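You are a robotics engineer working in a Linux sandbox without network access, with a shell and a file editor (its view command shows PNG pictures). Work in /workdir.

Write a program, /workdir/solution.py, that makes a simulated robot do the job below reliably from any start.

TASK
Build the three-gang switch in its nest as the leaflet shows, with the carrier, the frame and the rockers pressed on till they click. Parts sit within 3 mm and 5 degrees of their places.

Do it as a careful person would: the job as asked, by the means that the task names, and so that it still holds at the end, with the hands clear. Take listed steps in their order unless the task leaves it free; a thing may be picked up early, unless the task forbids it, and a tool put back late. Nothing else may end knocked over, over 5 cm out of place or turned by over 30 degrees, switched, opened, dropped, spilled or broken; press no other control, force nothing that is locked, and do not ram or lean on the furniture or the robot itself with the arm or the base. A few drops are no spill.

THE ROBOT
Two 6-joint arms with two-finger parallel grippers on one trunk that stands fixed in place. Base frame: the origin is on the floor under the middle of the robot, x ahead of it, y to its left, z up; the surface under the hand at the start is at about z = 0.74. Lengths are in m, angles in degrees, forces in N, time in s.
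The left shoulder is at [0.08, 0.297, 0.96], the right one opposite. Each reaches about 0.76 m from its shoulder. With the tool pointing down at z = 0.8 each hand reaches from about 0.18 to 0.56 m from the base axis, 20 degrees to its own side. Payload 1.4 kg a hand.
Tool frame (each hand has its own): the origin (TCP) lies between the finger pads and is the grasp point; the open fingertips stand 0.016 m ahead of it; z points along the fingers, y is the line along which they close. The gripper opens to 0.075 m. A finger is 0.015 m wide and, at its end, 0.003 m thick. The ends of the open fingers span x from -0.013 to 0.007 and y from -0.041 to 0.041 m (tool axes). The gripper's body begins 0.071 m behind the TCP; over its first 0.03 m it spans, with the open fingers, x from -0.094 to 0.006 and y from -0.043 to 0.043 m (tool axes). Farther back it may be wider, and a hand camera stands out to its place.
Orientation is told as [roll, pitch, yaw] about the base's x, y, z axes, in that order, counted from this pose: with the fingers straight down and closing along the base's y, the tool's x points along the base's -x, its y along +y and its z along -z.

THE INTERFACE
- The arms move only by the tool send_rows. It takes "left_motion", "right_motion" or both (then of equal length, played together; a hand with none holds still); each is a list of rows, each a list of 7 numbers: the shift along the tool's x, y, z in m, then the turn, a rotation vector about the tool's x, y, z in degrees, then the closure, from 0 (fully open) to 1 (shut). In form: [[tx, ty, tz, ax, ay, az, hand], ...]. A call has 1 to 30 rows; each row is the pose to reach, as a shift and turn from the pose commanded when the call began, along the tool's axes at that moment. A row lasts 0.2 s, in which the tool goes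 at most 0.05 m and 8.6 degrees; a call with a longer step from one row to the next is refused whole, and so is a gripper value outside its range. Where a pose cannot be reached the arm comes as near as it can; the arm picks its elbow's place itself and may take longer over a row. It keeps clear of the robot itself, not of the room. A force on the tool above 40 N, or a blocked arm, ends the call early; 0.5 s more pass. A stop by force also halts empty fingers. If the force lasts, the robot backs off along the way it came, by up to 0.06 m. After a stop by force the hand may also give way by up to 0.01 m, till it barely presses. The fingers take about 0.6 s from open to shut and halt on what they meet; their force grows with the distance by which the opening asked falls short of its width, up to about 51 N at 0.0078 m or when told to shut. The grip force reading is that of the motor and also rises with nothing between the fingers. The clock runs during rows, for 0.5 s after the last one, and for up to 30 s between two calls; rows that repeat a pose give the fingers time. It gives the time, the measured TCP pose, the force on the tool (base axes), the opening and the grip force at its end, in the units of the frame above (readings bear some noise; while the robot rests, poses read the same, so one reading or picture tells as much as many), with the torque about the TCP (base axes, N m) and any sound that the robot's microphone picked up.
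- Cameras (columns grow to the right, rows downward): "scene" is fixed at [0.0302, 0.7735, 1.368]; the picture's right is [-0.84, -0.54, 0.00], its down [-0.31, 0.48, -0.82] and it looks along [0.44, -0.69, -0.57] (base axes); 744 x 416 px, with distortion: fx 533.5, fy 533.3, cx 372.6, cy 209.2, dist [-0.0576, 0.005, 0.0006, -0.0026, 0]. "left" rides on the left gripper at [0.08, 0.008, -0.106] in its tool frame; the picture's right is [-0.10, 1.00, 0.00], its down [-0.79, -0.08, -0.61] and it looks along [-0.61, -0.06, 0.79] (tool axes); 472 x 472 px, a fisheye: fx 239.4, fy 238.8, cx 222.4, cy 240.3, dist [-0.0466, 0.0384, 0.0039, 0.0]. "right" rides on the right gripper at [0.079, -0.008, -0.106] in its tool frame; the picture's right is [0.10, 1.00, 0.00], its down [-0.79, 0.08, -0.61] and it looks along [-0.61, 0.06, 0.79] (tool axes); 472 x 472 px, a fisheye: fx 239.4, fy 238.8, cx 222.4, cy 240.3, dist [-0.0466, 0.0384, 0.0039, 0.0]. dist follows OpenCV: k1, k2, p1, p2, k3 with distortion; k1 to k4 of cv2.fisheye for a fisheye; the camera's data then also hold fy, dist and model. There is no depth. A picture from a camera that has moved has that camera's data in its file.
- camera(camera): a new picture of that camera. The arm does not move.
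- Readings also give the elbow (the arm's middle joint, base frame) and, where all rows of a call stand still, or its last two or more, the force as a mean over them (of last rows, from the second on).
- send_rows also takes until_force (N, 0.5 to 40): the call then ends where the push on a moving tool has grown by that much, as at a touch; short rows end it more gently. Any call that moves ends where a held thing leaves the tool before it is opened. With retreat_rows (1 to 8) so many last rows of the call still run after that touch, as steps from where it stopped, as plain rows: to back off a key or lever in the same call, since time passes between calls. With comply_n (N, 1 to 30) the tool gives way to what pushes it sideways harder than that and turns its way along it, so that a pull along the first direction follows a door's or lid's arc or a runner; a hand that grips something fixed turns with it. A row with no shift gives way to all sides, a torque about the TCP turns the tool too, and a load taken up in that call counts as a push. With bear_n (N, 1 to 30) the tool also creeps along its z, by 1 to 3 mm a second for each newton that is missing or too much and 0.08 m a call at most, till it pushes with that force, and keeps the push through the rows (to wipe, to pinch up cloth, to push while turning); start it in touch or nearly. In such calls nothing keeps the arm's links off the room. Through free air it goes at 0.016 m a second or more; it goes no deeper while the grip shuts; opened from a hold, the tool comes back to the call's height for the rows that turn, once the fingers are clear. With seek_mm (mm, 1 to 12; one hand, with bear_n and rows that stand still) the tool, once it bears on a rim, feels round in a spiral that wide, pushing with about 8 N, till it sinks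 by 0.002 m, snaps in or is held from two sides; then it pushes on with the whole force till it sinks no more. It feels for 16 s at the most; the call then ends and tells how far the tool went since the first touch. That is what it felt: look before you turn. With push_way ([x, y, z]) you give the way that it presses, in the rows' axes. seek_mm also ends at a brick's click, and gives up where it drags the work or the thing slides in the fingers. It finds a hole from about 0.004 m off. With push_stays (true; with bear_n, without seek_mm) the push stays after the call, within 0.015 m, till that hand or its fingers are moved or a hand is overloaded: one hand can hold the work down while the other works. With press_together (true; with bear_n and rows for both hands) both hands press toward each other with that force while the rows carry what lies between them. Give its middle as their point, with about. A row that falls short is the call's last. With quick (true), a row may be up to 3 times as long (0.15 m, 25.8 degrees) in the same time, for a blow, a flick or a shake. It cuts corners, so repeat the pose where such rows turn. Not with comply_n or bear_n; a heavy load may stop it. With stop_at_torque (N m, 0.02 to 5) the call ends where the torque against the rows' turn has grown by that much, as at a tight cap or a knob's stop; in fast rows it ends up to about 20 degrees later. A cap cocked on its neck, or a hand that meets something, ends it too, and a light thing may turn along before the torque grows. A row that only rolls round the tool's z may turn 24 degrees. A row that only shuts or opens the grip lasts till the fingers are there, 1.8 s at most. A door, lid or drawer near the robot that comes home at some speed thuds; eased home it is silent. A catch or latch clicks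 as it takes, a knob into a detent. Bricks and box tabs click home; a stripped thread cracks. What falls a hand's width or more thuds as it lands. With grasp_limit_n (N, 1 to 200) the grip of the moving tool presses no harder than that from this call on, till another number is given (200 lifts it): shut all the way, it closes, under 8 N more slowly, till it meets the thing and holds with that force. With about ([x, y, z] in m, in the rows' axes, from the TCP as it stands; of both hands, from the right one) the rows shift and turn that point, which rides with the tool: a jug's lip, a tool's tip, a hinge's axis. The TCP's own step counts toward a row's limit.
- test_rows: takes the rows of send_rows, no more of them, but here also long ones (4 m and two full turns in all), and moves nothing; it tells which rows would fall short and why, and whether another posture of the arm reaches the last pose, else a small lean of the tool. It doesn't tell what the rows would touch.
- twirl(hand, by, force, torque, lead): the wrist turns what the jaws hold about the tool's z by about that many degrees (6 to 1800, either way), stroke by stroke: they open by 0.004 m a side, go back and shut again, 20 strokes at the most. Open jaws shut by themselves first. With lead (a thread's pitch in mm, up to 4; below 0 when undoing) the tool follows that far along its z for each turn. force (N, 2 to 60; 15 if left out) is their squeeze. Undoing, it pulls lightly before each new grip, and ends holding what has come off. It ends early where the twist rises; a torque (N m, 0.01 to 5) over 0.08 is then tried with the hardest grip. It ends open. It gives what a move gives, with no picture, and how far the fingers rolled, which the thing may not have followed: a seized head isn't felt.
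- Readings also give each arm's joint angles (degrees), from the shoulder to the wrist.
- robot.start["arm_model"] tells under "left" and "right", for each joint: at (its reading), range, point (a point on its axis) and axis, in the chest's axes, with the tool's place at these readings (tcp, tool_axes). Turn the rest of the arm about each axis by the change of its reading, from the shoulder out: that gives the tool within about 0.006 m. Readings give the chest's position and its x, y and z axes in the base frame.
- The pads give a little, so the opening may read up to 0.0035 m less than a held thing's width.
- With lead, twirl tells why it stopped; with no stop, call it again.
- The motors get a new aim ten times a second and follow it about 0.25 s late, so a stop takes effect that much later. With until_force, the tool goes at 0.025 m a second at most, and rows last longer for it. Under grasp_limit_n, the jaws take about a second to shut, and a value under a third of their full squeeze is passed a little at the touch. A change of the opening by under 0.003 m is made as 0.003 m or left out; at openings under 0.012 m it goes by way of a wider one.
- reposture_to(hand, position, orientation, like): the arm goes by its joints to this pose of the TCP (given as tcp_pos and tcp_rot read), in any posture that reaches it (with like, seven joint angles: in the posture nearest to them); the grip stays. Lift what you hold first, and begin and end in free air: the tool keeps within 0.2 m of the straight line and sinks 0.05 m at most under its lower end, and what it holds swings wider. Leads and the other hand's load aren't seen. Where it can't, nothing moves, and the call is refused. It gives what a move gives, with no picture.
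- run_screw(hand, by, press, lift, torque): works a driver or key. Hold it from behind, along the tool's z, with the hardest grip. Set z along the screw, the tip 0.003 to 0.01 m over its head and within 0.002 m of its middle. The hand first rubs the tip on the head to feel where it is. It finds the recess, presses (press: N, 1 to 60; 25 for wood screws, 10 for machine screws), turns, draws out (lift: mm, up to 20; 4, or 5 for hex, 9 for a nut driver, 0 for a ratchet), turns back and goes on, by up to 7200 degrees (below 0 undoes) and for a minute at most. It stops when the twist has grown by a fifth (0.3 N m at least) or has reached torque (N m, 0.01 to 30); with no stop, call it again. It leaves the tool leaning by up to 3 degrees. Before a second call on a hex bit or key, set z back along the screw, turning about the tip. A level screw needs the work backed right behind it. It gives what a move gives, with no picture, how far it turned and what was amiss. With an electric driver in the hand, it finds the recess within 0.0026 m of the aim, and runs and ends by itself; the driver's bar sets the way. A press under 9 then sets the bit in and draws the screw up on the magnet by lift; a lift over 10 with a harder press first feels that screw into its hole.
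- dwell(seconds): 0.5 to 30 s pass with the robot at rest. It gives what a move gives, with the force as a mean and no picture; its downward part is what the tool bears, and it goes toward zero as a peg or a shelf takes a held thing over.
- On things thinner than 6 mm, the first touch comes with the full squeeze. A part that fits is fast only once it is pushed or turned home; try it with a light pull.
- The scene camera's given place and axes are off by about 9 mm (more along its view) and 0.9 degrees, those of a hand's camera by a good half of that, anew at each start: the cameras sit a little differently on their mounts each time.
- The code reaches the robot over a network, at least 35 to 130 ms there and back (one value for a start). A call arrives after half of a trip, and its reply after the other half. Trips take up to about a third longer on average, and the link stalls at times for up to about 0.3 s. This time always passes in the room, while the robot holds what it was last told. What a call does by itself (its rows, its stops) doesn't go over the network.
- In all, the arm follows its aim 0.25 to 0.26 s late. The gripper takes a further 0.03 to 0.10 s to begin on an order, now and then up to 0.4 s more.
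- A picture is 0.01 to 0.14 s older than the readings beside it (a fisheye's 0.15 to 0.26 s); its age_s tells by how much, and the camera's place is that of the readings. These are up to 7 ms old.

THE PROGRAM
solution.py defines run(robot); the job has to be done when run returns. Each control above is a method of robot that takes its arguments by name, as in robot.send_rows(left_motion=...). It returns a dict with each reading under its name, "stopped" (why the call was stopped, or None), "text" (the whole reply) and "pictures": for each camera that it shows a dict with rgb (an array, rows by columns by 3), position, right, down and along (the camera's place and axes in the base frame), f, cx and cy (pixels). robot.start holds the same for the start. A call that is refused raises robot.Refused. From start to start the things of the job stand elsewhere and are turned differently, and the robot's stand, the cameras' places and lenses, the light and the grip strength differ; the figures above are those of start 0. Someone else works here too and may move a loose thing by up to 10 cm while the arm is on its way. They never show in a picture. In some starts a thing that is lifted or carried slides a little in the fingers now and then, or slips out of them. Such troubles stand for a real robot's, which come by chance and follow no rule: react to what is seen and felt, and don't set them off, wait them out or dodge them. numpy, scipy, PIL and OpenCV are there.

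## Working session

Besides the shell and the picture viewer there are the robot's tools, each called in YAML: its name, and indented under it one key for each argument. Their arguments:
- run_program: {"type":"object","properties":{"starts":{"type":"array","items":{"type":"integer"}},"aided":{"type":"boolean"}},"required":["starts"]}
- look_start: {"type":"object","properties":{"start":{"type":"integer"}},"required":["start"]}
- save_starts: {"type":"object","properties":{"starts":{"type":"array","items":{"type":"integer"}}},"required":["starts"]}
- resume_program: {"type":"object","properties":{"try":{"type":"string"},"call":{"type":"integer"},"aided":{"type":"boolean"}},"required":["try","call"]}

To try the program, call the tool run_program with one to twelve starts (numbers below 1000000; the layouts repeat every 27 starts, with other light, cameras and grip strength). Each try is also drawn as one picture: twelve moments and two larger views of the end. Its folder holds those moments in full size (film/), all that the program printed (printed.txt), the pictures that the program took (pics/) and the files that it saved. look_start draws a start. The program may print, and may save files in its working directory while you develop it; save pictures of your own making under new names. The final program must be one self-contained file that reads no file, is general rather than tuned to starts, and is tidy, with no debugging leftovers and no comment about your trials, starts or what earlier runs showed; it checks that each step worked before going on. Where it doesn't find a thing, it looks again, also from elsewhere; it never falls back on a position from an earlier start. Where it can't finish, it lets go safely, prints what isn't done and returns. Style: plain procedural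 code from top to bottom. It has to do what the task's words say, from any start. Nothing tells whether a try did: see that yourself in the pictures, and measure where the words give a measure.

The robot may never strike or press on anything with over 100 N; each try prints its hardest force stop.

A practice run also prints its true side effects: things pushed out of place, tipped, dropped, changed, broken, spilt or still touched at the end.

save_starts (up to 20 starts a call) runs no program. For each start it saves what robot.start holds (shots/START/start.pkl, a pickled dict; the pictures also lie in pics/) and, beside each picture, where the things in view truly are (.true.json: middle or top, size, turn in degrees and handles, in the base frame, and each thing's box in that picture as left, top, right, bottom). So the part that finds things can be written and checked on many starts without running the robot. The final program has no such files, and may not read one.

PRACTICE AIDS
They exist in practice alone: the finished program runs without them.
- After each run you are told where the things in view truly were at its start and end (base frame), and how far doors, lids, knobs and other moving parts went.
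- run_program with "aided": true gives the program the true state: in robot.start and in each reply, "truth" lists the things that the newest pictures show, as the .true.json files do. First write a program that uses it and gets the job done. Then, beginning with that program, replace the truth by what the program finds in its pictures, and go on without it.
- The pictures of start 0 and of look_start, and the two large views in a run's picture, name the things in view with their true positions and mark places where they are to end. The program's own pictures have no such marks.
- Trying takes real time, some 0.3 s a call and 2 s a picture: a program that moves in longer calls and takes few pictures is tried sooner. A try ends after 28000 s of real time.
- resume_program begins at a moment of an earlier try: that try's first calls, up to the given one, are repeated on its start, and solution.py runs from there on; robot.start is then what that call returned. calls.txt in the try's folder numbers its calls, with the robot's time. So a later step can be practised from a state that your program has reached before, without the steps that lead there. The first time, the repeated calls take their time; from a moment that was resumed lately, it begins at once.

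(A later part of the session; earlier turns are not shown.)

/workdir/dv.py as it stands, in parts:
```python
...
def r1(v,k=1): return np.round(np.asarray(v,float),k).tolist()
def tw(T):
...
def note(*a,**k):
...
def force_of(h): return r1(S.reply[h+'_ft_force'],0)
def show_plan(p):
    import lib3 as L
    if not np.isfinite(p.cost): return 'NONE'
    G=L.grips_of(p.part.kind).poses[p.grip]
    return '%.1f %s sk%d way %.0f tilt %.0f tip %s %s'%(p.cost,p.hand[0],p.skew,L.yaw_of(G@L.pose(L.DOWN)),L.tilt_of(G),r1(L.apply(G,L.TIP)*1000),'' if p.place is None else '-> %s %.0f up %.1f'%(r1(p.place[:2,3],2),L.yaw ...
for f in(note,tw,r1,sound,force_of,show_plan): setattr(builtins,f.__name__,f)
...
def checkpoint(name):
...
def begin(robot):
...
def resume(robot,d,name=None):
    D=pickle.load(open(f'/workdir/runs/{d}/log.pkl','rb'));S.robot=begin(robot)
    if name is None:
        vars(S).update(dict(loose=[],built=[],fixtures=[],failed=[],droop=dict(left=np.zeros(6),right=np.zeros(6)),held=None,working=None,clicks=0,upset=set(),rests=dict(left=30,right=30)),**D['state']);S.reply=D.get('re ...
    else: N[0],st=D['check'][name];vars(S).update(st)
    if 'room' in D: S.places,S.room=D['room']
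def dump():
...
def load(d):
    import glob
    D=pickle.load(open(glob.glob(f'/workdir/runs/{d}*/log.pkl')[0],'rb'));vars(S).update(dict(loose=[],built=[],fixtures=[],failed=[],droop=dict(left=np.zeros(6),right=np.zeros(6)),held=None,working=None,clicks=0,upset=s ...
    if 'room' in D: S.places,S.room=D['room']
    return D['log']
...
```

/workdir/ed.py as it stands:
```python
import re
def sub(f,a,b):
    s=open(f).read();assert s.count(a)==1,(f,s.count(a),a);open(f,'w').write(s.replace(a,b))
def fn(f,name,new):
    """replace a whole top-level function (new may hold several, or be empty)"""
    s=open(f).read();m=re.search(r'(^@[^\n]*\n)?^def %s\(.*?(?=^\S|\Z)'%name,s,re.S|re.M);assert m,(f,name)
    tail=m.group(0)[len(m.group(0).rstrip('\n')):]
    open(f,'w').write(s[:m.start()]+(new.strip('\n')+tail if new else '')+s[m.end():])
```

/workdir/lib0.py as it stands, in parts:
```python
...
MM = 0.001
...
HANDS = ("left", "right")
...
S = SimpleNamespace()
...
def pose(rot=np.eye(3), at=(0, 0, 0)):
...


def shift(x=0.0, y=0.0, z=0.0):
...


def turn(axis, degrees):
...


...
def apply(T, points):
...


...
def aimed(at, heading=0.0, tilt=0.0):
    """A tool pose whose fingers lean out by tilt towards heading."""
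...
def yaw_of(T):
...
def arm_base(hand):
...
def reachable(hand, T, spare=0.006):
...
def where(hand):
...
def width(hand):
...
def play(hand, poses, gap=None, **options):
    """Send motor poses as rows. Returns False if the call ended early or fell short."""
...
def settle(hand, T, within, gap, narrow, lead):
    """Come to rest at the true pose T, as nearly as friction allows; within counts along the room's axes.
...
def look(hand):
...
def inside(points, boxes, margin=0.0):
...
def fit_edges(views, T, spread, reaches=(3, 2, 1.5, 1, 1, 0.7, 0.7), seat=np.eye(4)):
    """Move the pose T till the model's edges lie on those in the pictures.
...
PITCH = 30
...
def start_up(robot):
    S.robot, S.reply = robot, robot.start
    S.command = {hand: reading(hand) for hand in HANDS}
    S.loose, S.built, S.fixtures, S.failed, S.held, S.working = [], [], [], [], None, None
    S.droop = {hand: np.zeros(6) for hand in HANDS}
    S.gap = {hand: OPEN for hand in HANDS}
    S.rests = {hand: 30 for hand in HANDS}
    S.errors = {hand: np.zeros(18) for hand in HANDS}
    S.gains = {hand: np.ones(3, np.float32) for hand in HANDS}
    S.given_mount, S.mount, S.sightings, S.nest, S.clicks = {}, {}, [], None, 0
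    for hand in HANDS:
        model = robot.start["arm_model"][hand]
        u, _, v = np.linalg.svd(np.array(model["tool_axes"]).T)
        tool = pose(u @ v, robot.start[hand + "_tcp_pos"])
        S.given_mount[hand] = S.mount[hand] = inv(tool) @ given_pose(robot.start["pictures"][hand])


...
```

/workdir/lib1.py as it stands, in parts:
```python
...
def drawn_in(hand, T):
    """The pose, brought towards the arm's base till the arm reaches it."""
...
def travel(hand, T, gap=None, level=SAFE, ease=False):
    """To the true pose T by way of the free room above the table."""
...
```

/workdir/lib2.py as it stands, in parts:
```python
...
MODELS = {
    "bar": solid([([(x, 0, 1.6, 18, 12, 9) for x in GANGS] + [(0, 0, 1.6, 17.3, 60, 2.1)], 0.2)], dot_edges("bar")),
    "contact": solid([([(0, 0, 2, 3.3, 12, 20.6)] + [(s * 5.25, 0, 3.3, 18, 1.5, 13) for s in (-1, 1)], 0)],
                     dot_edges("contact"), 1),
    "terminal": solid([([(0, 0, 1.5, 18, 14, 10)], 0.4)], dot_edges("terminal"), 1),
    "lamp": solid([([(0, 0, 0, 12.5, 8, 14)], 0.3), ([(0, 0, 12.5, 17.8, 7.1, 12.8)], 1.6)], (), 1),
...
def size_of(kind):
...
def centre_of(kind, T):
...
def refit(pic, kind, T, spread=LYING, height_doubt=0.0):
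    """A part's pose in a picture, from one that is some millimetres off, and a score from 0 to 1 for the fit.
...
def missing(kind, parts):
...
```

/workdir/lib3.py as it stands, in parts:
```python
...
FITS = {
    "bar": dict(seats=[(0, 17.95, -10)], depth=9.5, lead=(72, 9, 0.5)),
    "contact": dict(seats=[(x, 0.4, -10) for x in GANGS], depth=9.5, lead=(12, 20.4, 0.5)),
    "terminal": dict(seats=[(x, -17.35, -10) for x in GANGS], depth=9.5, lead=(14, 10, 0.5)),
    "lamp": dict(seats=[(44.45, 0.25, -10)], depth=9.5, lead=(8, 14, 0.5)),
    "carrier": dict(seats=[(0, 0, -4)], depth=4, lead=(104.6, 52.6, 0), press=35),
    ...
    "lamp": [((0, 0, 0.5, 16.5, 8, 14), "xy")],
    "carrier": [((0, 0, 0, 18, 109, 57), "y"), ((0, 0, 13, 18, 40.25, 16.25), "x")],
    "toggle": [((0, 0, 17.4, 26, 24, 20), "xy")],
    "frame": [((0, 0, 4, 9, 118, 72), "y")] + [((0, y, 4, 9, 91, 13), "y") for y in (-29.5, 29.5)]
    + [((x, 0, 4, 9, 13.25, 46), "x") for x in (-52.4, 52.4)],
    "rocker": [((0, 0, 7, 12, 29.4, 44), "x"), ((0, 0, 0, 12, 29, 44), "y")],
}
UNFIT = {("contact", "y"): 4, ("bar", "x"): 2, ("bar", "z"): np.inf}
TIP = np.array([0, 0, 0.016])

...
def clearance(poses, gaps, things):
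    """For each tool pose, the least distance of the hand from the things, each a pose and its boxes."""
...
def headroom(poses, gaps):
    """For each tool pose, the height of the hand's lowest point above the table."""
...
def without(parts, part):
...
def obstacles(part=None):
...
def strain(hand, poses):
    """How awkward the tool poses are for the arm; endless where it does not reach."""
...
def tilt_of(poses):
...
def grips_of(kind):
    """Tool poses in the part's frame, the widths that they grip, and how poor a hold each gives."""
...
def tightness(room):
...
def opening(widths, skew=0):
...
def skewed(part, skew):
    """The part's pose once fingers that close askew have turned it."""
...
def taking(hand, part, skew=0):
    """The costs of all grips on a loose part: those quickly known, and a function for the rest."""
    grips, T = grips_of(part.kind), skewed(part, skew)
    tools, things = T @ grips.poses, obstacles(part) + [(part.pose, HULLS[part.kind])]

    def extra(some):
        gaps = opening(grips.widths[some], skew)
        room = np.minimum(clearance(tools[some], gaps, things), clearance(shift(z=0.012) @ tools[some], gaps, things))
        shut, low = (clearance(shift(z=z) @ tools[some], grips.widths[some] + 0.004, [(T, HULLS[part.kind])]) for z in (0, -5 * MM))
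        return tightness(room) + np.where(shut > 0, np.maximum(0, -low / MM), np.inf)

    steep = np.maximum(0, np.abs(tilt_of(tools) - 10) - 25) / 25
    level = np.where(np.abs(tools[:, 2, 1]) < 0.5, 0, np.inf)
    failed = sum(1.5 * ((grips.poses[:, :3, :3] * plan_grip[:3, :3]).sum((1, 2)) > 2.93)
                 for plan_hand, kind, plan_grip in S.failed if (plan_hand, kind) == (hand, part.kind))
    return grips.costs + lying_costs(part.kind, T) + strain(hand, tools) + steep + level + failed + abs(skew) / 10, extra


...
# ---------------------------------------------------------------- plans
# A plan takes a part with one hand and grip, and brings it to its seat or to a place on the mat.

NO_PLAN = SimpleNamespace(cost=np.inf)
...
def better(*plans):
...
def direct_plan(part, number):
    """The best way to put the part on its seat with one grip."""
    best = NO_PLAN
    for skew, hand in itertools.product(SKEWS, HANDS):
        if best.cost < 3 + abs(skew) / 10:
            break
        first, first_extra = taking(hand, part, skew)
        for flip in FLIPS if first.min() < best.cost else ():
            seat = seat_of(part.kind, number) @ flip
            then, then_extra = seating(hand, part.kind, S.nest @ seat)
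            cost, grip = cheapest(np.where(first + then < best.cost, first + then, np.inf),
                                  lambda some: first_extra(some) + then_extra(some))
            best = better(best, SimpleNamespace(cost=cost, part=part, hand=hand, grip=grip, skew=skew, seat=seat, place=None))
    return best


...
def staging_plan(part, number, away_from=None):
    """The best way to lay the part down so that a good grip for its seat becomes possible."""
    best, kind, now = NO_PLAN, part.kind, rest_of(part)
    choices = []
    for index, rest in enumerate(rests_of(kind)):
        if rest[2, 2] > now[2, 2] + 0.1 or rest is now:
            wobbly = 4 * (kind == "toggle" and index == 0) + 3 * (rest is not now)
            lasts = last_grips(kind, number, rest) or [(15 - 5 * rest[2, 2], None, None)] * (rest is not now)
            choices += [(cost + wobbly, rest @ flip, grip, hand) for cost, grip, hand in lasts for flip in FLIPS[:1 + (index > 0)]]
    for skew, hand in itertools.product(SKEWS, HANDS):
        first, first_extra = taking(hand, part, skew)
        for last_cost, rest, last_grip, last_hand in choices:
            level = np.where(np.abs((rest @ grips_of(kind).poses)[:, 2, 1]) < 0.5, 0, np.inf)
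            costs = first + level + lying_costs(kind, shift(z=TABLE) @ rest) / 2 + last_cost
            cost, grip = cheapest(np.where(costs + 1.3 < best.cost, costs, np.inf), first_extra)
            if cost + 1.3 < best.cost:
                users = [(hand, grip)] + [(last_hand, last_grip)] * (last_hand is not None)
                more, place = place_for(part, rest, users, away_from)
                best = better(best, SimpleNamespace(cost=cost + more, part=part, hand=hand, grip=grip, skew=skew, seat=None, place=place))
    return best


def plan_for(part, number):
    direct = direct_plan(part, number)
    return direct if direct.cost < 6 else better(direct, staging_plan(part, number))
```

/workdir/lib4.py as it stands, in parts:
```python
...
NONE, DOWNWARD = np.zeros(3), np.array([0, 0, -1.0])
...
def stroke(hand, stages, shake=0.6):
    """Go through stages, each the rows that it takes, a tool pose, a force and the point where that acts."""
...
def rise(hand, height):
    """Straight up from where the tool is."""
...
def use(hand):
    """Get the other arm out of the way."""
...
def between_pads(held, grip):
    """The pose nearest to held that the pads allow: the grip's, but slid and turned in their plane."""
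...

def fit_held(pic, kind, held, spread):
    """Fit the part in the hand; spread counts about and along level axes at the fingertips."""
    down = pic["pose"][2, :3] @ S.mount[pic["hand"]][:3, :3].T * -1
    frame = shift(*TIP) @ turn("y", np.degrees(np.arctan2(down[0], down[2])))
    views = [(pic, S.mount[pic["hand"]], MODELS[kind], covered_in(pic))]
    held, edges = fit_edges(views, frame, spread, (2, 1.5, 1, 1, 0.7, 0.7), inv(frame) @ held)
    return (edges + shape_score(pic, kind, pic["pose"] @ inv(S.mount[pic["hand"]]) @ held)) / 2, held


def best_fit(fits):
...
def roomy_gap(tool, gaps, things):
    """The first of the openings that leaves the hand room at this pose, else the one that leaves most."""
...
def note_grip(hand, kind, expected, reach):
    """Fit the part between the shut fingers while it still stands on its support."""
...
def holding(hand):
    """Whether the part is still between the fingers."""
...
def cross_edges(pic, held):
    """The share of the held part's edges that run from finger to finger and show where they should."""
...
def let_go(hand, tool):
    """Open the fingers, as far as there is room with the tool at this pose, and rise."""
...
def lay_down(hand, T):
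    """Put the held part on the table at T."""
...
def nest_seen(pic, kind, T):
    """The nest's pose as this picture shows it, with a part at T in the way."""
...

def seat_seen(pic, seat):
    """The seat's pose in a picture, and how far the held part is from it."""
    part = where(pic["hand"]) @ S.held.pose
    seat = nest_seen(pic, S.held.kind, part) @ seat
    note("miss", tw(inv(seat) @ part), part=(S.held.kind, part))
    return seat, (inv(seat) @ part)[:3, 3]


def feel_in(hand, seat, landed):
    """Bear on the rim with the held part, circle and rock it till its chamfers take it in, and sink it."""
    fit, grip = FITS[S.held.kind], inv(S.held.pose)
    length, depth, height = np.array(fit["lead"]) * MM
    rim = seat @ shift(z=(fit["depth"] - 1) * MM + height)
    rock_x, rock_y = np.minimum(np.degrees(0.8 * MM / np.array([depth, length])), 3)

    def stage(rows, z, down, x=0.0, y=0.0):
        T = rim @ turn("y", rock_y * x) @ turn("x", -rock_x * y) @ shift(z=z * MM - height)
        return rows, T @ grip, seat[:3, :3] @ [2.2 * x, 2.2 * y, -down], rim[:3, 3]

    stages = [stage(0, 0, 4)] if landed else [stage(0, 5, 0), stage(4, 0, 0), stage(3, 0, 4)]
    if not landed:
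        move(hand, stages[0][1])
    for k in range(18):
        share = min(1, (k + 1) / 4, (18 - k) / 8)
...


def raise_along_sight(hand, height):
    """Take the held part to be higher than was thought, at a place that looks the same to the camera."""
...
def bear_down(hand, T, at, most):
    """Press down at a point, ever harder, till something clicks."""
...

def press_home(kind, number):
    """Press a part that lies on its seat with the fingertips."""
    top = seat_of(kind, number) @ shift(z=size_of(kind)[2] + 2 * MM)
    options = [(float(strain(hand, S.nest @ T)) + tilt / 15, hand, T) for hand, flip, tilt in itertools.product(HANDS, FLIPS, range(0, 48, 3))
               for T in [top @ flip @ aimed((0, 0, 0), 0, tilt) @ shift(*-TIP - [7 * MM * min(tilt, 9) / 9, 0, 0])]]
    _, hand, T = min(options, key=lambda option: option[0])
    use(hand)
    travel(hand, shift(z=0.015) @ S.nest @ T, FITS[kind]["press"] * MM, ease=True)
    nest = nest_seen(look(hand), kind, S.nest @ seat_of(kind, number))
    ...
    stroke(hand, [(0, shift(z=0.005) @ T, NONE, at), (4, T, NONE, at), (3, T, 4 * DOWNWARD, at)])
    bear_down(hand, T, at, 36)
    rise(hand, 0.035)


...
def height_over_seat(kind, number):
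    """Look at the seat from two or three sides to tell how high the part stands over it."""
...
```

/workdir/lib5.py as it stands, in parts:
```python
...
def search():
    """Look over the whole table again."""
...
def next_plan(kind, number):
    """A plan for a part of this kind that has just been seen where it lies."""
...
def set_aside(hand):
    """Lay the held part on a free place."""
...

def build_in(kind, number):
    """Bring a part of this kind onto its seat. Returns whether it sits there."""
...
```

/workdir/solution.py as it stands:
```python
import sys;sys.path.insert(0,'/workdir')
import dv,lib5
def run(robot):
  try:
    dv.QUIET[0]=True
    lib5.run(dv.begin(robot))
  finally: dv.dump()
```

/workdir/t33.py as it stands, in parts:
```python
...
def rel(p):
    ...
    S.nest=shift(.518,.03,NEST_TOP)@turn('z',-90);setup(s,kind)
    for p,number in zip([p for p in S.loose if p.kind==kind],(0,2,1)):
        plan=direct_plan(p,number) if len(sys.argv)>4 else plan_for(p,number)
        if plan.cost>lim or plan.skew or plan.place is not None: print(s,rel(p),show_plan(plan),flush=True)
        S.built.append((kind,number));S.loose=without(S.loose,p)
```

```bash
cd /workdir; python - <<'E'
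from ed import *
sub('lib3.py','''"carrier": [((0, 0, 0, 18, 109, 57), "y"), ((0, 0, 13, 18, 40.25, 16.25), "x")],''','''"carrier": [((0, 0, 0, 18, 109, 57), "y")],''')
sub('lib3.py','''    level = np.where(np.abs(tools[:, 2, 1]) < 0.5, 0, np.inf)
    failed''','''    straddles = norm((tools[:, :3, 3] + tools[:, :3, 2] * 0.012 - centre_of(part.kind, T))[:, :2], axis=1) * abs(skew) < 0.25
    level = np.where((np.abs(tools[:, 2, 1]) < 0.5) & straddles, 0, np.inf)
    failed''')
sub('lib3.py','''    "frame": [((0, 0, 4, 9, 118, 72), "y")] + [((0, y, 4, 9, 91, 13), "y") for y in (-29.5, 29.5)]
    + [((x, 0, 4, 9, 13.25, 46), "x") for x in (-52.4, 52.4)],
    "rocker": [((0, 0, 7, 12, 29.4, 44), "x"),''','''    "frame": [((0, 0, 3.4, 9, 118, 71.7), "y")] + [((0, y, 3.4, 9, 91, 12.95), "y") for y in (-29.375, 29.375)]
    + [((x, 0, 3.4, 9, 13.5, 45.8), "x") for x in (-52.25, 52.25)],
    "rocker": [((0, 0, 6, 12, 28.7, 44), "x"),''')
sub('t33.py',"for p,number in zip([p for p in S.loose if p.kind==kind],(0,2,1)):","for p,number in zip(sorted([p for p in S.loose if p.kind==kind],key=lambda part: -min(norm(part.pose[:3, 3] - arm_base(hand)) for hand in HANDS)),(0,2,1)):")
sub('t33.py',"print(s,rel(p),","print(s,number,'T'*bool(p.tilt),rel(p),")
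E
(python t33.py frame "range(27)" 0 > o1.txt & python t33.py toggle "range(27)" 7 d > o2.txt; wait; cat o1.txt o2.txt)
```

```text
0 0  [0.41, -0.13] d0.387 rel  49 4.6 l sk0 way 180 tilt 24 tip [0.0, 0.0, 6.0] 
1 0  [0.32, -0.36] d0.272 rel  50 5.1 r sk0 way 0 tilt 30 tip [0.0, 0.0, 6.0] 
2 0  [0.37, -0.24] d0.313 rel -80 5.1 r sk0 way 0 tilt 30 tip [0.0, 0.0, 6.0] 
3 0 T [0.55, -0.35] d0.487 rel -12 5.5 r sk0 way 180 tilt 15 tip [23.8, -29.4, 6.0] 
4 0  [0.29, -0.22] d0.246 rel  20 6.1 l sk0 way 180 tilt 15 tip [31.7, 29.4, 6.0] 
5 0 T [0.36, -0.08] d0.370 rel  62 4.6 l sk0 way 0 tilt 21 tip [8.7, 0.0, 6.0] 
6 0 T [0.34, 0.04] d0.387 rel  21 4.4 l sk0 way 0 tilt 21 tip [0.0, 0.0, 6.0] 
7 0  [0.56, -0.27] d0.501 rel  49 5.1 r sk0 way 180 tilt 30 tip [0.0, 0.0, 6.0] 
8 0 T [0.52, -0.3] d0.463 rel  11 5.5 r sk0 way 180 tilt 15 tip [23.8, -29.4, 6.0] 
9 0  [0.37, -0.11] d0.366 rel  32 4.0 l sk0 way 180 tilt 18 tip [0.0, 0.0, 4.5] 
10 0 T [0.56, -0.49] d0.534 rel -85 5.7 r sk0 way 180 tilt 15 tip [23.8, -29.4, 6.0] 
11 0 T [0.54, -0.33] d0.481 rel  60 5.5 r sk0 way 180 tilt 15 tip [23.8, -29.4, 6.0] 
12 0  [0.35, -0.21] d0.306 rel  31 5.1 r sk0 way 0 tilt 30 tip [0.0, 0.0, 6.0] 
13 0 T [0.53, -0.28] d0.467 rel  89 4.7 r sk0 way 180 tilt 27 tip [0.0, 0.0, 3.0] 
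14 0  [0.59, -0.38] d0.535 rel  15 4.3 r sk0 way 0 tilt 27 tip [0.0, 0.0, 3.0] 
15 0 T [0.33, -0.34] d0.274 rel  17 5.7 r sk0 way 180 tilt 15 tip [7.9, -29.4, 6.0] 
16 0  [0.35, -0.1] d0.353 rel -63 3.9 l sk0 way 180 tilt 18 tip [0.0, 0.0, 4.5] 
17 0  [0.47, -0.31] d0.410 rel  10 5.1 r sk0 way 0 tilt 30 tip [0.0, 0.0, 6.0] 
18 0  [0.51, -0.21] d0.460 rel  29 5.1 r sk0 way 180 tilt 30 tip [0.0, 0.0, 6.0] 
19 0 T [0.44, -0.35] d0.381 rel  61 5.5 r sk0 way 0 tilt 15 tip [-23.8, 29.4, 6.0] 
20 0  [0.34, -0.29] d0.281 rel  15 5.2 r sk0 way 180 tilt 27 tip [0.0, 0.0, 6.0] 
21 0  [0.35, -0.41] d0.308 rel -62 5.1 r sk0 way 180 tilt 30 tip [0.0, 0.0, 6.0] 
22 0  [0.34, -0.01] d0.404 rel  82 3.9 l sk0 way 180 tilt 18 tip [0.0, 0.0, 4.5] 
23 0  [0.48, -0.44] d0.439 rel -15 5.1 r sk0 way 180 tilt 30 tip [0.0, 0.0, 6.0] 
24 0  [0.45, -0.2] d0.402 rel -14 5.1 r sk0 way 0 tilt 30 tip [0.0, 0.0, 6.0] 
25 0  [0.78, -0.28] d0.720 rel -19 9.2 r sk0 way 180 tilt 54 tip [15.8, 29.4, 7.5] -> [0.32, 0.2] -105 up 1.0
26 0  [0.3, -0.34] d0.240 rel  49 5.2 r sk0 way 0 tilt 30 tip [0.0, 0.0, 6.0] 
5 0  [0.68, 0.0] d0.687 rel -78 10.6 l sk-12 way -90 tilt 45 tip [0.0, 4.0, 24.5] 
5 2  [0.71, -0.17] d0.662 rel -51 8.5 r sk-12 way -90 tilt 45 tip [0.0, 0.0, 23.0] 
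7 0  [0.73, -0.03] d0.724 rel -78 12.7 r sk0 way -90 tilt 60 tip [0.0, 0.0, 24.5] 
16 0  [0.74, -0.24] d0.678 rel  85 7.4 r sk0 way 90 tilt 45 tip [-0.0, 0.0, 23.0] 
17 0  [0.69, -0.2] d0.641 rel  53 7.0 r sk12 way -90 tilt 39 tip [0.0, 0.0, 23.0] 
19 0  [0.71, 0.09] d0.679 rel -89 7.3 l sk0 way 90 tilt 45 tip [-0.0, 0.0, 23.0] 
19 2  [0.68, -0.09] d0.657 rel -63 7.0 r sk0 way 90 tilt 45 tip [0.0, 4.0, 23.0] 
20 0  [0.71, -0.01] d0.710 rel -57 12.4 r sk-12 way 90 tilt 57 tip [0.0, 0.0, 24.5] 
21 0  [0.69, 0.04] d0.683 rel -73 9.7 l sk-12 way -90 tilt 45 tip [0.0, 0.0, 24.5] 
26 0  [0.68, -0.01] d0.680 rel   4 7.5 r sk0 way 180 tilt 45 tip [0.0, -0.0, 23.0] 
```

```bash
cd /workdir; python - <<'E'
from ed import *
# ---- planner
sub('lib3.py','''UNFIT =''','''# Openings into which the fingertips may hook.
HOOKS = {"carrier": [(x, 0, 12) for x in (-PITCH, PITCH)], "frame": [(x, y, 3.5) for x in (-33, 33) for y in (-10, 10)]}
LARGE = ("carrier", "frame")
UNFIT =''')
sub('lib3.py','''TIP = np.array([0, 0, 0.016])''','''TIP, LOWER_TIP = np.array([0, 0, 0.016]), np.array([0.007, 0, 0.016])''')
sub('lib3.py','''wobbly = 4 * (kind''','''wobbly = 9 * (kind''')
sub('lib3.py','''seat=seat, place=None))''','''seat=seat, way="seat"))''')
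sub('lib3.py','''skew=skew, seat=None, place=place))''','''skew=skew, place=place, way="mat"))''')
sub('lib3.py','''# A plan takes a part with one hand and grip, and brings it to its seat or to a place on the mat.''','''# A plan takes a part with one hand and grip and brings it to its seat or to a place on the mat, or drags it nearer.''')
fn('lib3.py','plan_for','''
def dragged(T, hook, pull):
    """The poses through which a flat part slides when a point of it is pulled along."""
    poses = [T]
    for _ in range(7):
        at = apply(poses[-1], hook)
        lever = (at - poses[-1][:3, 3])[:2]
        spin = (lever[0] * pull[1] - lever[1] * pull[0]) / 7 / (0.04 ** 2 + lever @ lever)
        poses.append(shift(*at + pull / 7) @ turn("z", np.degrees(spin)) @ shift(*-at) @ poses[-1])
    return poses


def drag_plan(part):
    """The best way to pull a far part nearer with the fingertips in one of its openings."""
    best, things, hand = NO_PLAN, obstacles(part), min(HANDS, key=lambda hand: norm(part.pose[:3, 3] - arm_base(hand)))
    rim = MODELS[part.kind].points[::5]
    for hook, veer in itertools.product(np.array(HOOKS.get(part.kind, ())) * MM, range(-60, 61, 15)):
        out = apply(part.pose, hook) - arm_base(hand)
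        heading = np.degrees(np.arctan2(out[1], out[0]))
        tools = np.array([aimed(apply(part.pose, hook), heading, tilt) @ shift(*-LOWER_TIP) for tilt in range(20, 58, 3)])
        costs = strain(hand, tools) + tightness(headroom(tools, 0)) + tightness(clearance(tools, 0, things)) + tilt_of(tools) / 50
        pull = apply(turn("z", heading + veer), [-0.075, 0, 0])
        path = dragged(part.pose, hook, pull)
        swept = np.vstack([apply(T, rim) for T in path[1:]])
        cost = 4 + costs.min() + abs(veer) / 120 + sum(0.7 * inside(apply(inv(T), swept), boxes, margin).any()
                                                       for T, boxes in things for margin in (0, 0.004, 0.01))
        if norm(out[:2]) > 0.52 and part.pose[2, 2] > 0.998:
            best = better(best, SimpleNamespace(cost=cost, part=part, hand=hand, tool=inv(part.pose) @ tools[costs.argmin()],
                                                pull=pull, place=path[-1], way="drag"))
    return best


def plan_for(part, number):
    direct = direct_plan(part, number)
    if direct.cost < 6:
        return direct
    detour = better(drag_plan(part), staging_plan(part, number))
    return detour if detour.cost + 2.5 * S.detours < direct.cost else direct
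''')
sub('lib0.py','''S.given_mount, S.mount, S.sightings, S.nest, S.clicks = {}, {}, [], None, 0''','''S.given_mount, S.mount, S.sightings, S.nest, S.clicks, S.detours = {}, {}, [], None, 0, 0''')
sub('dv.py',"""    G=L.grips_of(p.part.kind).poses[p.grip]
""","""    if p.way=='drag': return '%.1f %s DRAG tilt %.0f pull %s -> %s %.0f'%(p.cost,p.hand[0],L.tilt_of(p.tool),r1(p.pull[:2],3),r1(p.place[:2,3],3),L.yaw_of(p.place))
    G=L.grips_of(p.part.kind).poses[p.grip]
""")
sub('dv.py',"'' if p.place is None else","'' if p.way=='seat' else")
sub('dv.py',"vars(S).update(st)\n","vars(S).update({'detours':0,**st})\n")
sub('dv.py',"**D['state']);load.D=D","**D['state']);load.D=D;S.detours=0")
sub('t33.py'," or plan.skew or plan.place is not None"," or plan.way!='seat' or plan.skew")
E
python t33.py carrier "[3,10,14,21]" 0;python t33.py frame "[25]" 0; python t33.py toggle "[7,20]" 7;  python t33.py rocker "range(27)" 6
```

```text
3 0  [0.67, 0.53] d0.656 rel -83 5.1 l DRAG tilt 44 pull [-0.069, -0.03] -> [0.62, 0.519] -17
10 0  [0.66, 0.13] d0.627 rel -83 5.0 l DRAG tilt 38 pull [-0.073, 0.017] -> [0.612, 0.151] -54
14 0  [0.64, 0.19] d0.587 rel  78 5.0 l DRAG tilt 32 pull [-0.069, 0.03] -> [0.591, 0.218] -66
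21 0  [0.67, 0.25] d0.608 rel  63 4.8 l DRAG tilt 32 pull [-0.074, 0.009] -> [0.604, 0.248] -159
25 0  [0.78, -0.28] d0.720 rel -19 5.5 r DRAG tilt 53 pull [-0.075, -0.002] -> [0.705, -0.282] 164
7 0  [0.73, -0.03] d0.724 rel -78 12.7 r sk0 way -90 tilt 60 tip [0.0, 0.0, 24.5] 
20 0  [0.71, -0.01] d0.710 rel -57 12.4 r sk-12 way 90 tilt 57 tip [0.0, 0.0, 24.5] 
0 0  [0.68, -0.05] d0.666 rel  58 7.4 r sk12 way 90 tilt 48 tip [0.0, 6.0, 9.0] -> [0.38, 0.06] -30 up 1.0
3 0  [0.7, -0.12] d0.661 rel  89 6.0 r sk0 way -90 tilt 39 tip [0.0, 12.0, 9.0] 
9 1  [0.54, -0.04] d0.542 rel  15 NONE
10 0  [0.68, -0.04] d0.674 rel -64 6.4 r sk0 way 90 tilt 54 tip [0.0, 6.0, 9.0] -> [0.38, 0.06] -15 up 1.0
14 0  [0.67, 0.04] d0.667 rel  53 6.6 l sk0 way -90 tilt 54 tip [-0.0, -6.0, 9.0] -> [0.38, 0.06] 0 up 1.0
16 2  [0.52, -0.05] d0.524 rel  37 5.9 r sk12 way 180 tilt 21 tip [12.4, -0.0, 6.0] 
18 0  [0.74, -0.21] d0.684 rel -45 8.4 r sk12 way 0 tilt 54 tip [-4.1, 0.0, 9.0] -> [0.38, 0.12] 30 up 1.0
19 0  [0.7, -0.01] d0.700 rel   0 6.5 r sk0 way 180 tilt 54 tip [-4.1, 0.0, 9.0] -> [0.38, 0.08] -105 up 1.0
20 1  [0.27, -0.09] d0.298 rel -44 4.5 l sk12 way 0 tilt 18 tip [0.0, 0.0, 6.0] 
23 0  [0.78, -0.24] d0.726 rel -80 9.5 r sk0 way 90 tilt 54 tip [-0.0, -18.0, 9.0] -> [0.44, 0.18] -30 up 1.0
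26 0  [0.51, 0.06] d0.510 rel -42 NONE
```

```bash
cd /workdir; python - <<'E'
from ed import *
fn('lib4.py','take','''
def hover(hand, part, tool, gap):
    """Bring the hand over a loose part, with the tool's pose given in the part's frame, and find the part from there."""
    use(hand)
    if not travel(hand, drawn_in(hand, shift(z=0.022) @ part.pose @ tool), gap, ease=True):
        return False
    T, score = refit(look(hand), part.kind, part.pose, height_doubt=0.5)
    note("pre %.2f" % score, tw(inv(part.pose) @ T), part=(part.kind, T))
    if score > 0.5:
        part.pose, part.upright = T, False
    return score > 0.5


def drag(plan):
    """Hook the shut fingertips into a part and pull it nearer."""
    hand, part, slide = plan.hand, plan.part, plan.place @ inv(plan.part.pose)
    level = part.pose[2, 3]
    if not hover(hand, part, plan.tool, 0.008):
        return
    tool = part.pose @ plan.tool
    at, above_it = apply(tool, LOWER_TIP), shift(z=0.012) @ tool
    if settle(hand, above_it, (2 * MM, 2 * MM, 4 * MM), 0, 0, np.zeros(3)):
        stroke(hand, [(0, above_it, NONE, at), (6, tool, DOWNWARD, at), (20, shift(*plan.pull) @ tool, DOWNWARD, at + plan.pull)])
        note("dragged", r1((where(hand) - tool)[:3, 3] / MM), force_of(hand))
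        part.pose = slide @ part.pose
    part.pose[2, 3] = level
    rise(hand, 0.04)


def take(plan):
    """Grip a loose part and lift it. Returns whether it is in the hand."""
    hand, part, kind = plan.hand, plan.part, plan.part.kind
    grip, wide = grips_of(kind).poses[plan.grip], grips_of(kind).widths[plan.grip]
    least = opening(wide, plan.skew)
    gap = roomy_gap(skewed(part, plan.skew) @ grip, least + np.arange(12, -1, -3) * MM, obstacles(part))
    if not hover(hand, part, inv(part.pose) @ skewed(part, plan.skew) @ grip, gap):
        return False
    goal, tight = skewed(part, plan.skew) @ grip, np.clip((gap - wide) / 6, 0.7 * MM, 2.5 * MM)
    lead, narrow = np.zeros(3), max(least - 4 * MM, min(gap, wide + 7 * MM))
    if (settle(hand, shift(z=0.018) @ goal, (tight, tight, 4 * MM), gap, gap, lead)
            and settle(hand, goal, 1.4 * MM, gap, narrow, lead)):
        before = where(hand)
        play(hand, [S.command[hand]] * 3, 0)
        jump = (where(hand) - before)[:3, 3]
        note("off", r1((before - goal)[:3, 3] / MM), "jump", r1(jump / MM), "w %.1f" % ((width(hand) - wide) / MM))
        if -3.8 * MM < width(hand) - wide < (0.03 if plan.skew else 1.5 * MM):
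            now = shift(*jump[:2] / 2, max(jump[2], 0) / 2) @ skewed(part, plan.skew)
            note_grip(hand, kind, between_pads(inv(where(hand)) @ now, grip), 12 if plan.skew else 3)
            S.loose = without(S.loose, part)
            rise(hand, 0.035)
            return holding(hand)
        play(hand, [S.command[hand]], gap)
    rise(hand, 0.04)
    return False
''')
fn('lib4.py','follow','''
def follow_large(pic):
    """A large part shows its whole pose in every picture."""
    kind, sight = S.held.kind, centre_of(S.held.kind, S.held.pose) - S.mount[pic["hand"]][:3, 3]
    guesses = [shift(*sight * share) @ shift(*TIP) @ turn("y", pitch) @ shift(*-TIP) @ S.held.pose
               for share, pitch in itertools.product((-0.025, 0, 0.025), (-8, -4, 0, 4, 8))]
    score, held = best_fit(fit_held(pic, kind, T, (2, 2, 2, 3, 3, 3), (4, 3, 2, 1.5, 1, 1, 0.7, 0.7)) for T in guesses)
    note("held %.2f" % score, tw(inv(S.held.pose) @ held))
    S.held.pose = held


def follow(pic):
    """Follow the held part if it has slid or turned between the pads."""
    if S.held.kind in LARGE:
        return follow_large(pic)
    kind, now = S.held.kind, cross_edges(pic, S.held.pose)
    moved = [shift(*TIP) @ shift(z=slide * MM) @ turn("y", pitch) @ shift(*-TIP) @ S.held.pose
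             for slide, pitch in itertools.product((-3, 0, 3, 6), (-8, 0, 8))]
    other, held = best_fit(fit_held(pic, kind, T, (0.2, 4, 0.2, 0.7, 0.4, 1.5)) for T in moved)
    slid = now < 0.5 * S.held.edges and cross_edges(pic, held) > now + 0.25
    note("held %.2f %.2f %.2f" % (S.held.edges, now, cross_edges(pic, held)), tw(inv(shift(*TIP)) @ held @ inv(S.held.pose) @ shift(*TIP)), "SLID" * bool(slid))
    if slid:
        S.held.pose, S.held.edges = held, cross_edges(pic, held)
''')
sub('lib4.py','def fit_held(pic, kind, held, spread):','def fit_held(pic, kind, held, spread, reaches=(2, 1.5, 1, 1, 0.7, 0.7)):')
sub('lib4.py','fit_edges(views, frame, spread, (2, 1.5, 1, 1, 0.7, 0.7), inv(frame) @ held)','fit_edges(views, frame, spread, reaches, inv(frame) @ held)')
fn('lib4.py','seat_seen','''
def seat_seen(pic, seat):
    """The seat's true pose as this picture shows it."""
    return nest_seen(pic, S.held.kind, where(pic["hand"]) @ S.held.pose) @ seat


def miss_of(hand, seat):
    """The held part's pose in the frame of its seat."""
    miss = inv(seat) @ where(hand) @ S.held.pose
    note("miss", tw(miss), part=(S.held.kind, seat @ miss))
    return miss
''')
sub('lib4.py','''    rock_x, rock_y = np.minimum(np.degrees(0.8 * MM / np.array([depth, length])), 3)
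''','''    # A peg leads with its low edge, a cap trails it.
    rock_x, rock_y = np.minimum(np.degrees(0.8 * MM / np.array([depth, length])), 3) * (-1 if "press" in fit else 1)
    push = 3 if S.held.kind in LARGE else 2.2
''')
sub('lib4.py','[2.2 * x, 2.2 * y, -down]','[push * x, push * y, -down]')
fn('lib4.py','put_on','''
def work_in(hand, seat):
    """Land the held part on its rim and work it in, mending the aim by sight. Returns the aim once it is in."""
    kind, clicks, anchored = S.held.kind, S.clicks, False
    depth, pic = FITS[kind]["depth"] * MM, look(hand)
    follow(pic)
    aim = seat_seen(pic, seat)
    for step in range(4):
        smooth = feel_in(hand, aim, step > 0)
        if not holding(hand):
            break
        pic = look(hand)
        seen = seat_seen(pic, seat)
        miss = miss_of(hand, seen)
        off, sunk = norm(miss[:2, 3]), depth - miss[2, 3]
        if kind in LARGE:
            follow_large(pic)
            now = miss_of(hand, seen)
            is_in = norm(now[:2, 3]) + 0.05 * abs(now[1, 0]) < (1.3 + 0.15 * step) * MM and now[2, 3] < depth
        else:
            is_in = off < 3.5 * MM and sunk > (0.36 if step and not anchored else 0.5) * depth
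        if is_in or S.clicks > clicks:
            return aim
        if not smooth or sunk < -5 * MM:
            break
        if step and not anchored and off < 1.5 * MM and abs(sunk - 0.6 * MM) > 0.8 * MM and kind not in LARGE:
            raise_along_sight(hand, np.clip(sunk - 0.6 * MM, -3 * MM, 3 * MM))
            anchored = True
        aim = aim @ shift(*-miss[:2, 3]) @ turn("z", -yaw_of(miss) * (kind in LARGE))
    return None


def put_on(hand, seat):
    """Work the held part onto its seat, given in the nest's frame. Returns the seat's pose once it is on."""
    for _ in range(3):
        tool = S.nest @ seat @ inv(S.held.pose)
        if not reachable(hand, tool, 0):
            break
        travel(hand, shift(z=FITS[S.held.kind]["depth"] * MM + 0.013) @ tool, ease=True)
        aim = work_in(hand, seat) if holding(hand) else None
        if aim is not None or not holding(hand):
            return aim
        rise(hand, 0.015)
    return None
''')
sub('lib4.py','''@ shift(*-TIP - [7 * MM * min(tilt, 9) / 9, 0, 0])]]''','''@ shift(*-LOWER_TIP if tilt else -TIP)]]''')
sub('lib4.py','''for hand, flip, tilt in itertools.product(HANDS, FLIPS, range(0, 48, 3))''','''for hand, flip, tilt in itertools.product(HANDS, FLIPS, range(6, 48, 3))''')
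sub('lib4.py','''shift(*-LOWER_TIP if tilt else -TIP)''','''shift(*-LOWER_TIP)''')
sub('lib4.py','def press_home(kind, number):','def press_home(kind, number, force):')
sub('lib4.py','FITS[kind]["press"] * MM, ease=True)','FITS[kind].get("press", 2) * MM, ease=True)')
sub('lib4.py','bear_down(hand, T, at, 36)','bear_down(hand, T, at, force)')
fn('lib5.py','build_in','''
def make_fast(kind, number, clicks):
    """Check a part that was let go on its seat, and press it home if it needs that. Returns whether it is home."""
    for force in (32, 48, 0) if "press" in FITS[kind] else (8, 0):
        height = height_over_seat(kind, number)
        note("RESULT", kind, number, "%.1f" % (height / MM), S.clicks - clicks)
        if S.clicks > clicks or (height < 2 * MM and "press" not in FITS[kind]):
            return True
        if not force or np.isinf(height):
            return False
        press_home(kind, number, force)


def build_in(kind, number):
    """Bring a part of this kind onto its seat. Returns whether it sits there."""
    S.failed, S.detours = [], 0
    for attempt in range(12):
        if missing(kind, S.loose):
            search()
        plan, clicks = next_plan(kind, number), S.clicks
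        note("PLAN", kind, number, show_plan(plan))
        if np.isinf(plan.cost):
            continue
        hand = plan.hand
        S.detours += plan.way != "seat"
        if plan.way == "drag":
            drag(plan)
            continue
        if not take(plan):
            S.failed.append((hand, kind, grips_of(kind).poses[plan.grip]))
            continue
        checkpoint(f"held {kind}{number}")
        if plan.way == "mat":
            lay_down(hand, plan.place)
            continue
        seat = put_on(hand, plan.seat)
        if seat is None:
            S.failed.append((hand, kind, grips_of(kind).poses[plan.grip]))
            if holding(hand):
                set_aside(hand)
            continue
        gripped_in_middle = norm(apply(inv(S.held.pose), TIP)[:2] / size_of(kind)[:2]) < 0.3
        if "press" in FITS[kind] and S.clicks == clicks and gripped_in_middle:
            bear_down(hand, seat @ inv(S.held.pose), seat[:3, 3], 28)
        let_go(hand, S.nest @ plan.seat @ inv(S.held.pose))
        return make_fast(kind, number, clicks)
    return False
''')
E
cat > part_dev.py <<'E'
import sys;sys.path.insert(0,'/workdir')
import dv,lib5
from lib0 import S
def run(robot):
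  try:
    dv.QUIET[0]=True
    lib5.FITS_ALL=dict(lib5.FITS)
    def build():
        S.loose=S.loose
        for kind in ('carrier','toggle','frame','rocker'):
            for number in (0,2,1)[:lib5.COUNTS[kind] if kind!='rocker' else 1]:
                if not lib5.build_in(kind,number): return
                S.built.append((kind,number));checkpoint(f"done {kind}{number}")
    lib5.build=build
    lib5.run(dv.begin(robot))
  finally: dv.dump()
E
cp part_dev.py solution.py; python -c "import lib5"
```

```text
(no output)
```

run_program:
  starts: [3,10,7,25]
  aided: true

```text
start 3: the program ran to its end; ended at 781 s after 331 calls; force stops 0; side effects: none; picture: runs/037_start3/film.png
truly, at the start (base frame, m): common bar middle [0.637, 0.178, 0.749], turned 55.0 degrees; neon lamp block middle [0.401, 0.364, 0.749], turned -104.0 degrees; screw terminal middle [0.701, 0.189, 0.749], turned -71.0 degrees; seesaw contact middle [0.28, 0.157, 0.749], turned -72.0 degrees; plunger toggle middle [0.402, 0.053, 0.753], turned -6.0 degrees; screw terminal middle [0.588, 0.18, 0.749], turned -103.0 degrees; seesaw contact middle [0.29, 0.272, 0.749], turned 16.0 degrees; plunger toggle middle [0.398, 0.174, 0.753], turned -80.0 degrees; screw terminal middle [0.646, 0.113, 0.749], turned -33.0 degrees; seesaw contact middle [0.507, 0.266, 0.749], turned 78.0 degrees; plunger toggle middle [0.552, -0.019, 0.753], turned -6.0 degrees; toggle carrier middle [0.674, 0.531, 0.749], turned -62.0 degrees; gold frame middle [0.545, -0.348, 0.751], turned 162.0 degrees; white rocker middle [0.697, -0.122, 0.746], turned 105.0 degrees; white rocker middle [0.335, -0.108, 0.746], turned -124.0 degrees; white rocker middle [0.511, -0.364, 0.746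], turned -160.0 degrees
truly, at the end (base frame, m): common bar middle [0.637, 0.178, 0.749], turned 55.0 degrees; neon lamp block middle [0.401, 0.364, 0.749], turned -104.0 degrees; screw terminal middle [0.701, 0.189, 0.749], turned -71.0 degrees; seesaw contact middle [0.28, 0.157, 0.749], turned -72.0 degrees; plunger toggle middle [0.517, 0.101, 0.773], turned 90.0 degrees; screw terminal middle [0.588, 0.18, 0.749], turned -103.0 degrees; seesaw contact middle [0.29, 0.272, 0.749], turned 16.0 degrees; plunger toggle middle [0.517, 0.13, 0.773], turned -90.0 degrees; screw terminal middle [0.646, 0.113, 0.749], turned -33.0 degrees; seesaw contact middle [0.507, 0.266, 0.749], turned 78.0 degrees; toggle carrier middle [0.518, 0.13, 0.769], turned -90.0 degrees; gold frame middle [0.518, 0.13, 0.779], turned -90.0 degrees; white rocker middle [0.518, 0.16, 0.786], turned 91.0 degrees; white rocker middle [0.335, -0.108, 0.746], turned -124.0 degrees; white rocker middle [0.511, -0.364, 0.746], turned -160.0 degrees; frame rest middle [0.508, -0.22, 0.747], turned -90.0 degrees
Not built in: bar 1, contact 1, contact 2, contact 3, terminal 1, terminal 2, terminal 3, lamp 1, rocker 2, rocker 3

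start 10: the program ran to its end; ended at 668 s after 284 calls; force stops 0; side effects: none; picture: runs/037_start10/film.png
truly, at the start (base frame, m): common bar middle [0.527, 0.095, 0.749], turned 73.0 degrees; neon lamp block middle [0.646, 0.279, 0.749], turned 164.0 degrees; screw terminal middle [0.588, 0.291, 0.749], turned -17.0 degrees; seesaw contact middle [0.351, -0.134, 0.749], turned 30.0 degrees; plunger toggle middle [0.376, -0.069, 0.753], turned 161.0 degrees; screw terminal middle [0.5, 0.261, 0.749], turned 109.0 degrees; seesaw contact middle [0.479, 0.042, 0.749], turned 30.0 degrees; plunger toggle middle [0.393, -0.257, 0.753], turned 139.0 degrees; screw terminal middle [0.597, 0.067, 0.749], turned 168.0 degrees; seesaw contact middle [0.385, 0.176, 0.749], turned -59.0 degrees; plunger toggle middle [0.539, -0.187, 0.753], turned 156.0 degrees; toggle carrier middle [0.663, 0.129, 0.749], turned -99.0 degrees; gold frame middle [0.559, -0.489, 0.752], turned -106.0 degrees; white rocker middle [0.682, -0.041, 0.746], turned -41.0 degrees; white rocker middle [0.609, -0.079, 0.746], turned 127.0 degrees; white rocker middle [0.471, -0.255, 0.746], turned 69.0 degrees
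truly, at the end (base frame, m): common bar middle [0.527, 0.095, 0.749], turned 73.0 degrees; neon lamp block middle [0.646, 0.279, 0.749], turned 164.0 degrees; screw terminal middle [0.588, 0.291, 0.749], turned -17.0 degrees; seesaw contact middle [0.351, -0.134, 0.749], turned 30.0 degrees; plunger toggle middle [0.517, -0.1, 0.773], turned 90.0 degrees; screw terminal middle [0.5, 0.261, 0.749], turned 109.0 degrees; seesaw contact middle [0.479, 0.042, 0.749], turned 30.0 degrees; plunger toggle middle [0.517, -0.071, 0.773], turned -90.0 degrees; screw terminal middle [0.597, 0.067, 0.749], turned 168.0 degrees; seesaw contact middle [0.385, 0.176, 0.749], turned -59.0 degrees; plunger toggle middle [0.517, -0.041, 0.773], turned 90.0 degrees; toggle carrier middle [0.518, -0.07, 0.769], turned -90.0 degrees; gold frame middle [0.518, -0.07, 0.779], turned -90.0 degrees; white rocker middle [0.518, -0.04, 0.786], turned -90.0 degrees; white rocker middle [0.609, -0.079, 0.746], turned 127.0 degrees; white rocker middle [0.471, -0.255, 0.746], turned 69.0 degrees
Not built in: bar 1, contact 1, contact 2, contact 3, terminal 1, terminal 2, terminal 3, lamp 1, rocker 2, rocker 3

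start 7: the program ran to its end; ended at 1010 s after 418 calls; force stops 3, the hardest at 40 N; side effects: none; picture: runs/037_start7/film.png
truly, at the start (base frame, m): common bar middle [0.541, -0.176, 0.749], turned 13.0 degrees; neon lamp block middle [0.518, 0.325, 0.749], turned -22.0 degrees; screw terminal middle [0.568, 0.084, 0.749], turned 122.0 degrees; seesaw contact middle [0.487, 0.363, 0.749], turned 57.0 degrees; plunger toggle middle [0.348, -0.039, 0.753], turned 118.0 degrees; screw terminal middle [0.6, 0.28, 0.749], turned -100.0 degrees; seesaw contact middle [0.512, 0.208, 0.749], turned 93.0 degrees; plunger toggle middle [0.731, -0.028, 0.753], turned 124.0 degrees; screw terminal middle [0.669, 0.154, 0.749], turned -42.0 degrees; seesaw contact middle [0.602, 0.238, 0.749], turned -146.0 degrees; plunger toggle middle [0.395, -0.016, 0.753], turned 38.0 degrees; toggle carrier middle [0.521, 0.45, 0.749], turned -20.0 degrees; gold frame middle [0.56, -0.274, 0.744], turned -128.0 degrees; white rocker middle [0.475, -0.114, 0.746], turned 173.0 degrees; white rocker middle [0.434, 0.063, 0.746], turned -49.0 degrees; white rocker middle [0.494, 0.116, 0.746], turned 8.0 degrees
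truly, at the end (base frame, m): common bar middle [0.541, -0.176, 0.749], turned 13.0 degrees; neon lamp block middle [0.518, 0.325, 0.749], turned -22.0 degrees; screw terminal middle [0.568, 0.084, 0.749], turned 122.0 degrees; seesaw contact middle [0.487, 0.363, 0.749], turned 57.0 degrees; plunger toggle middle [0.568, 0.01, 0.773], turned 90.0 degrees; screw terminal middle [0.6, 0.28, 0.749], turned -100.0 degrees; seesaw contact middle [0.512, 0.208, 0.749], turned 93.0 degrees; plunger toggle middle [0.567, -0.021, 0.773], turned -90.0 degrees; screw terminal middle [0.669, 0.154, 0.749], turned -42.0 degrees; seesaw contact middle [0.602, 0.238, 0.749], turned -146.0 degrees; plunger toggle middle [0.568, -0.05, 0.773], turned -90.0 degrees; toggle carrier middle [0.568, -0.02, 0.769], turned 90.0 degrees; gold frame middle [0.568, -0.02, 0.779], turned 90.0 degrees; white rocker middle [0.568, 0.01, 0.786], turned 90.0 degrees; white rocker middle [0.394, 0.127, 0.746], turned -48.0 degrees; white rocker middle [0.494, 0.116, 0.746], turned 8.0 degrees
Not built in: bar 1, contact 1, contact 2, contact 3, terminal 1, terminal 2, terminal 3, lamp 1, rocker 2, rocker 3

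start 25: the program ran to its end; ended at 670 s after 280 calls; force stops 0; side effects: none; picture: runs/037_start25/film.png
truly, at the start (base frame, m): common bar middle [0.306, 0.283, 0.749], turned -169.0 degrees; neon lamp block middle [0.621, 0.183, 0.749], turned 157.0 degrees; screw terminal middle [0.628, 0.11, 0.749], turned -18.0 degrees; seesaw contact middle [0.585, 0.189, 0.749], turned 119.0 degrees; plunger toggle middle [0.547, -0.089, 0.753], turned 135.0 degrees; screw terminal middle [0.672, 0.172, 0.749], turned -61.0 degrees; seesaw contact middle [0.542, 0.157, 0.749], turned 135.0 degrees; plunger toggle middle [0.32, -0.157, 0.753], turned -8.0 degrees; screw terminal middle [0.47, 0.186, 0.749], turned 59.0 degrees; seesaw contact middle [0.624, 0.302, 0.749], turned -112.0 degrees; plunger toggle middle [0.278, -0.001, 0.753], turned -142.0 degrees; toggle carrier middle [0.533, 0.382, 0.749], turned -119.0 degrees; gold frame middle [0.78, -0.281, 0.744], turned 163.0 degrees; white rocker middle [0.367, -0.013, 0.746], turned -101.0 degrees; white rocker middle [0.493, -0.147, 0.746], turned 125.0 degrees; white rocker middle [0.401, 0.085, 0.746], turned 147.0 degrees
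truly, at the end (base frame, m): common bar middle [0.306, 0.283, 0.749], turned -169.0 degrees; neon lamp block middle [0.621, 0.183, 0.749], turned 157.0 degrees; screw terminal middle [0.628, 0.11, 0.749], turned -18.0 degrees; seesaw contact middle [0.585, 0.189, 0.749], turned 119.0 degrees; plunger toggle middle [0.518, 0.06, 0.773], turned 90.0 degrees; screw terminal middle [0.672, 0.172, 0.749], turned -61.0 degrees; seesaw contact middle [0.542, 0.157, 0.749], turned 135.0 degrees; plunger toggle middle [0.517, 0.03, 0.773], turned -90.0 degrees; screw terminal middle [0.47, 0.186, 0.749], turned 59.0 degrees; seesaw contact middle [0.624, 0.302, 0.749], turned -112.0 degrees; plunger toggle middle [0.517, 0.0, 0.773], turned 90.0 degrees; toggle carrier middle [0.518, 0.03, 0.769], turned 90.0 degrees; gold frame middle [0.518, 0.03, 0.779], turned -90.0 degrees; white rocker middle [0.367, -0.013, 0.746], turned -101.0 degrees; white rocker middle [0.518, 0.06, 0.786], turned 90.0 degrees; white rocker middle [0.401, 0.085, 0.746], turned 147.0 degrees
Not built in: bar 1, contact 1, contact 2, contact 3, terminal 1, terminal 2, terminal 3, lamp 1, rocker 2, rocker 3
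```

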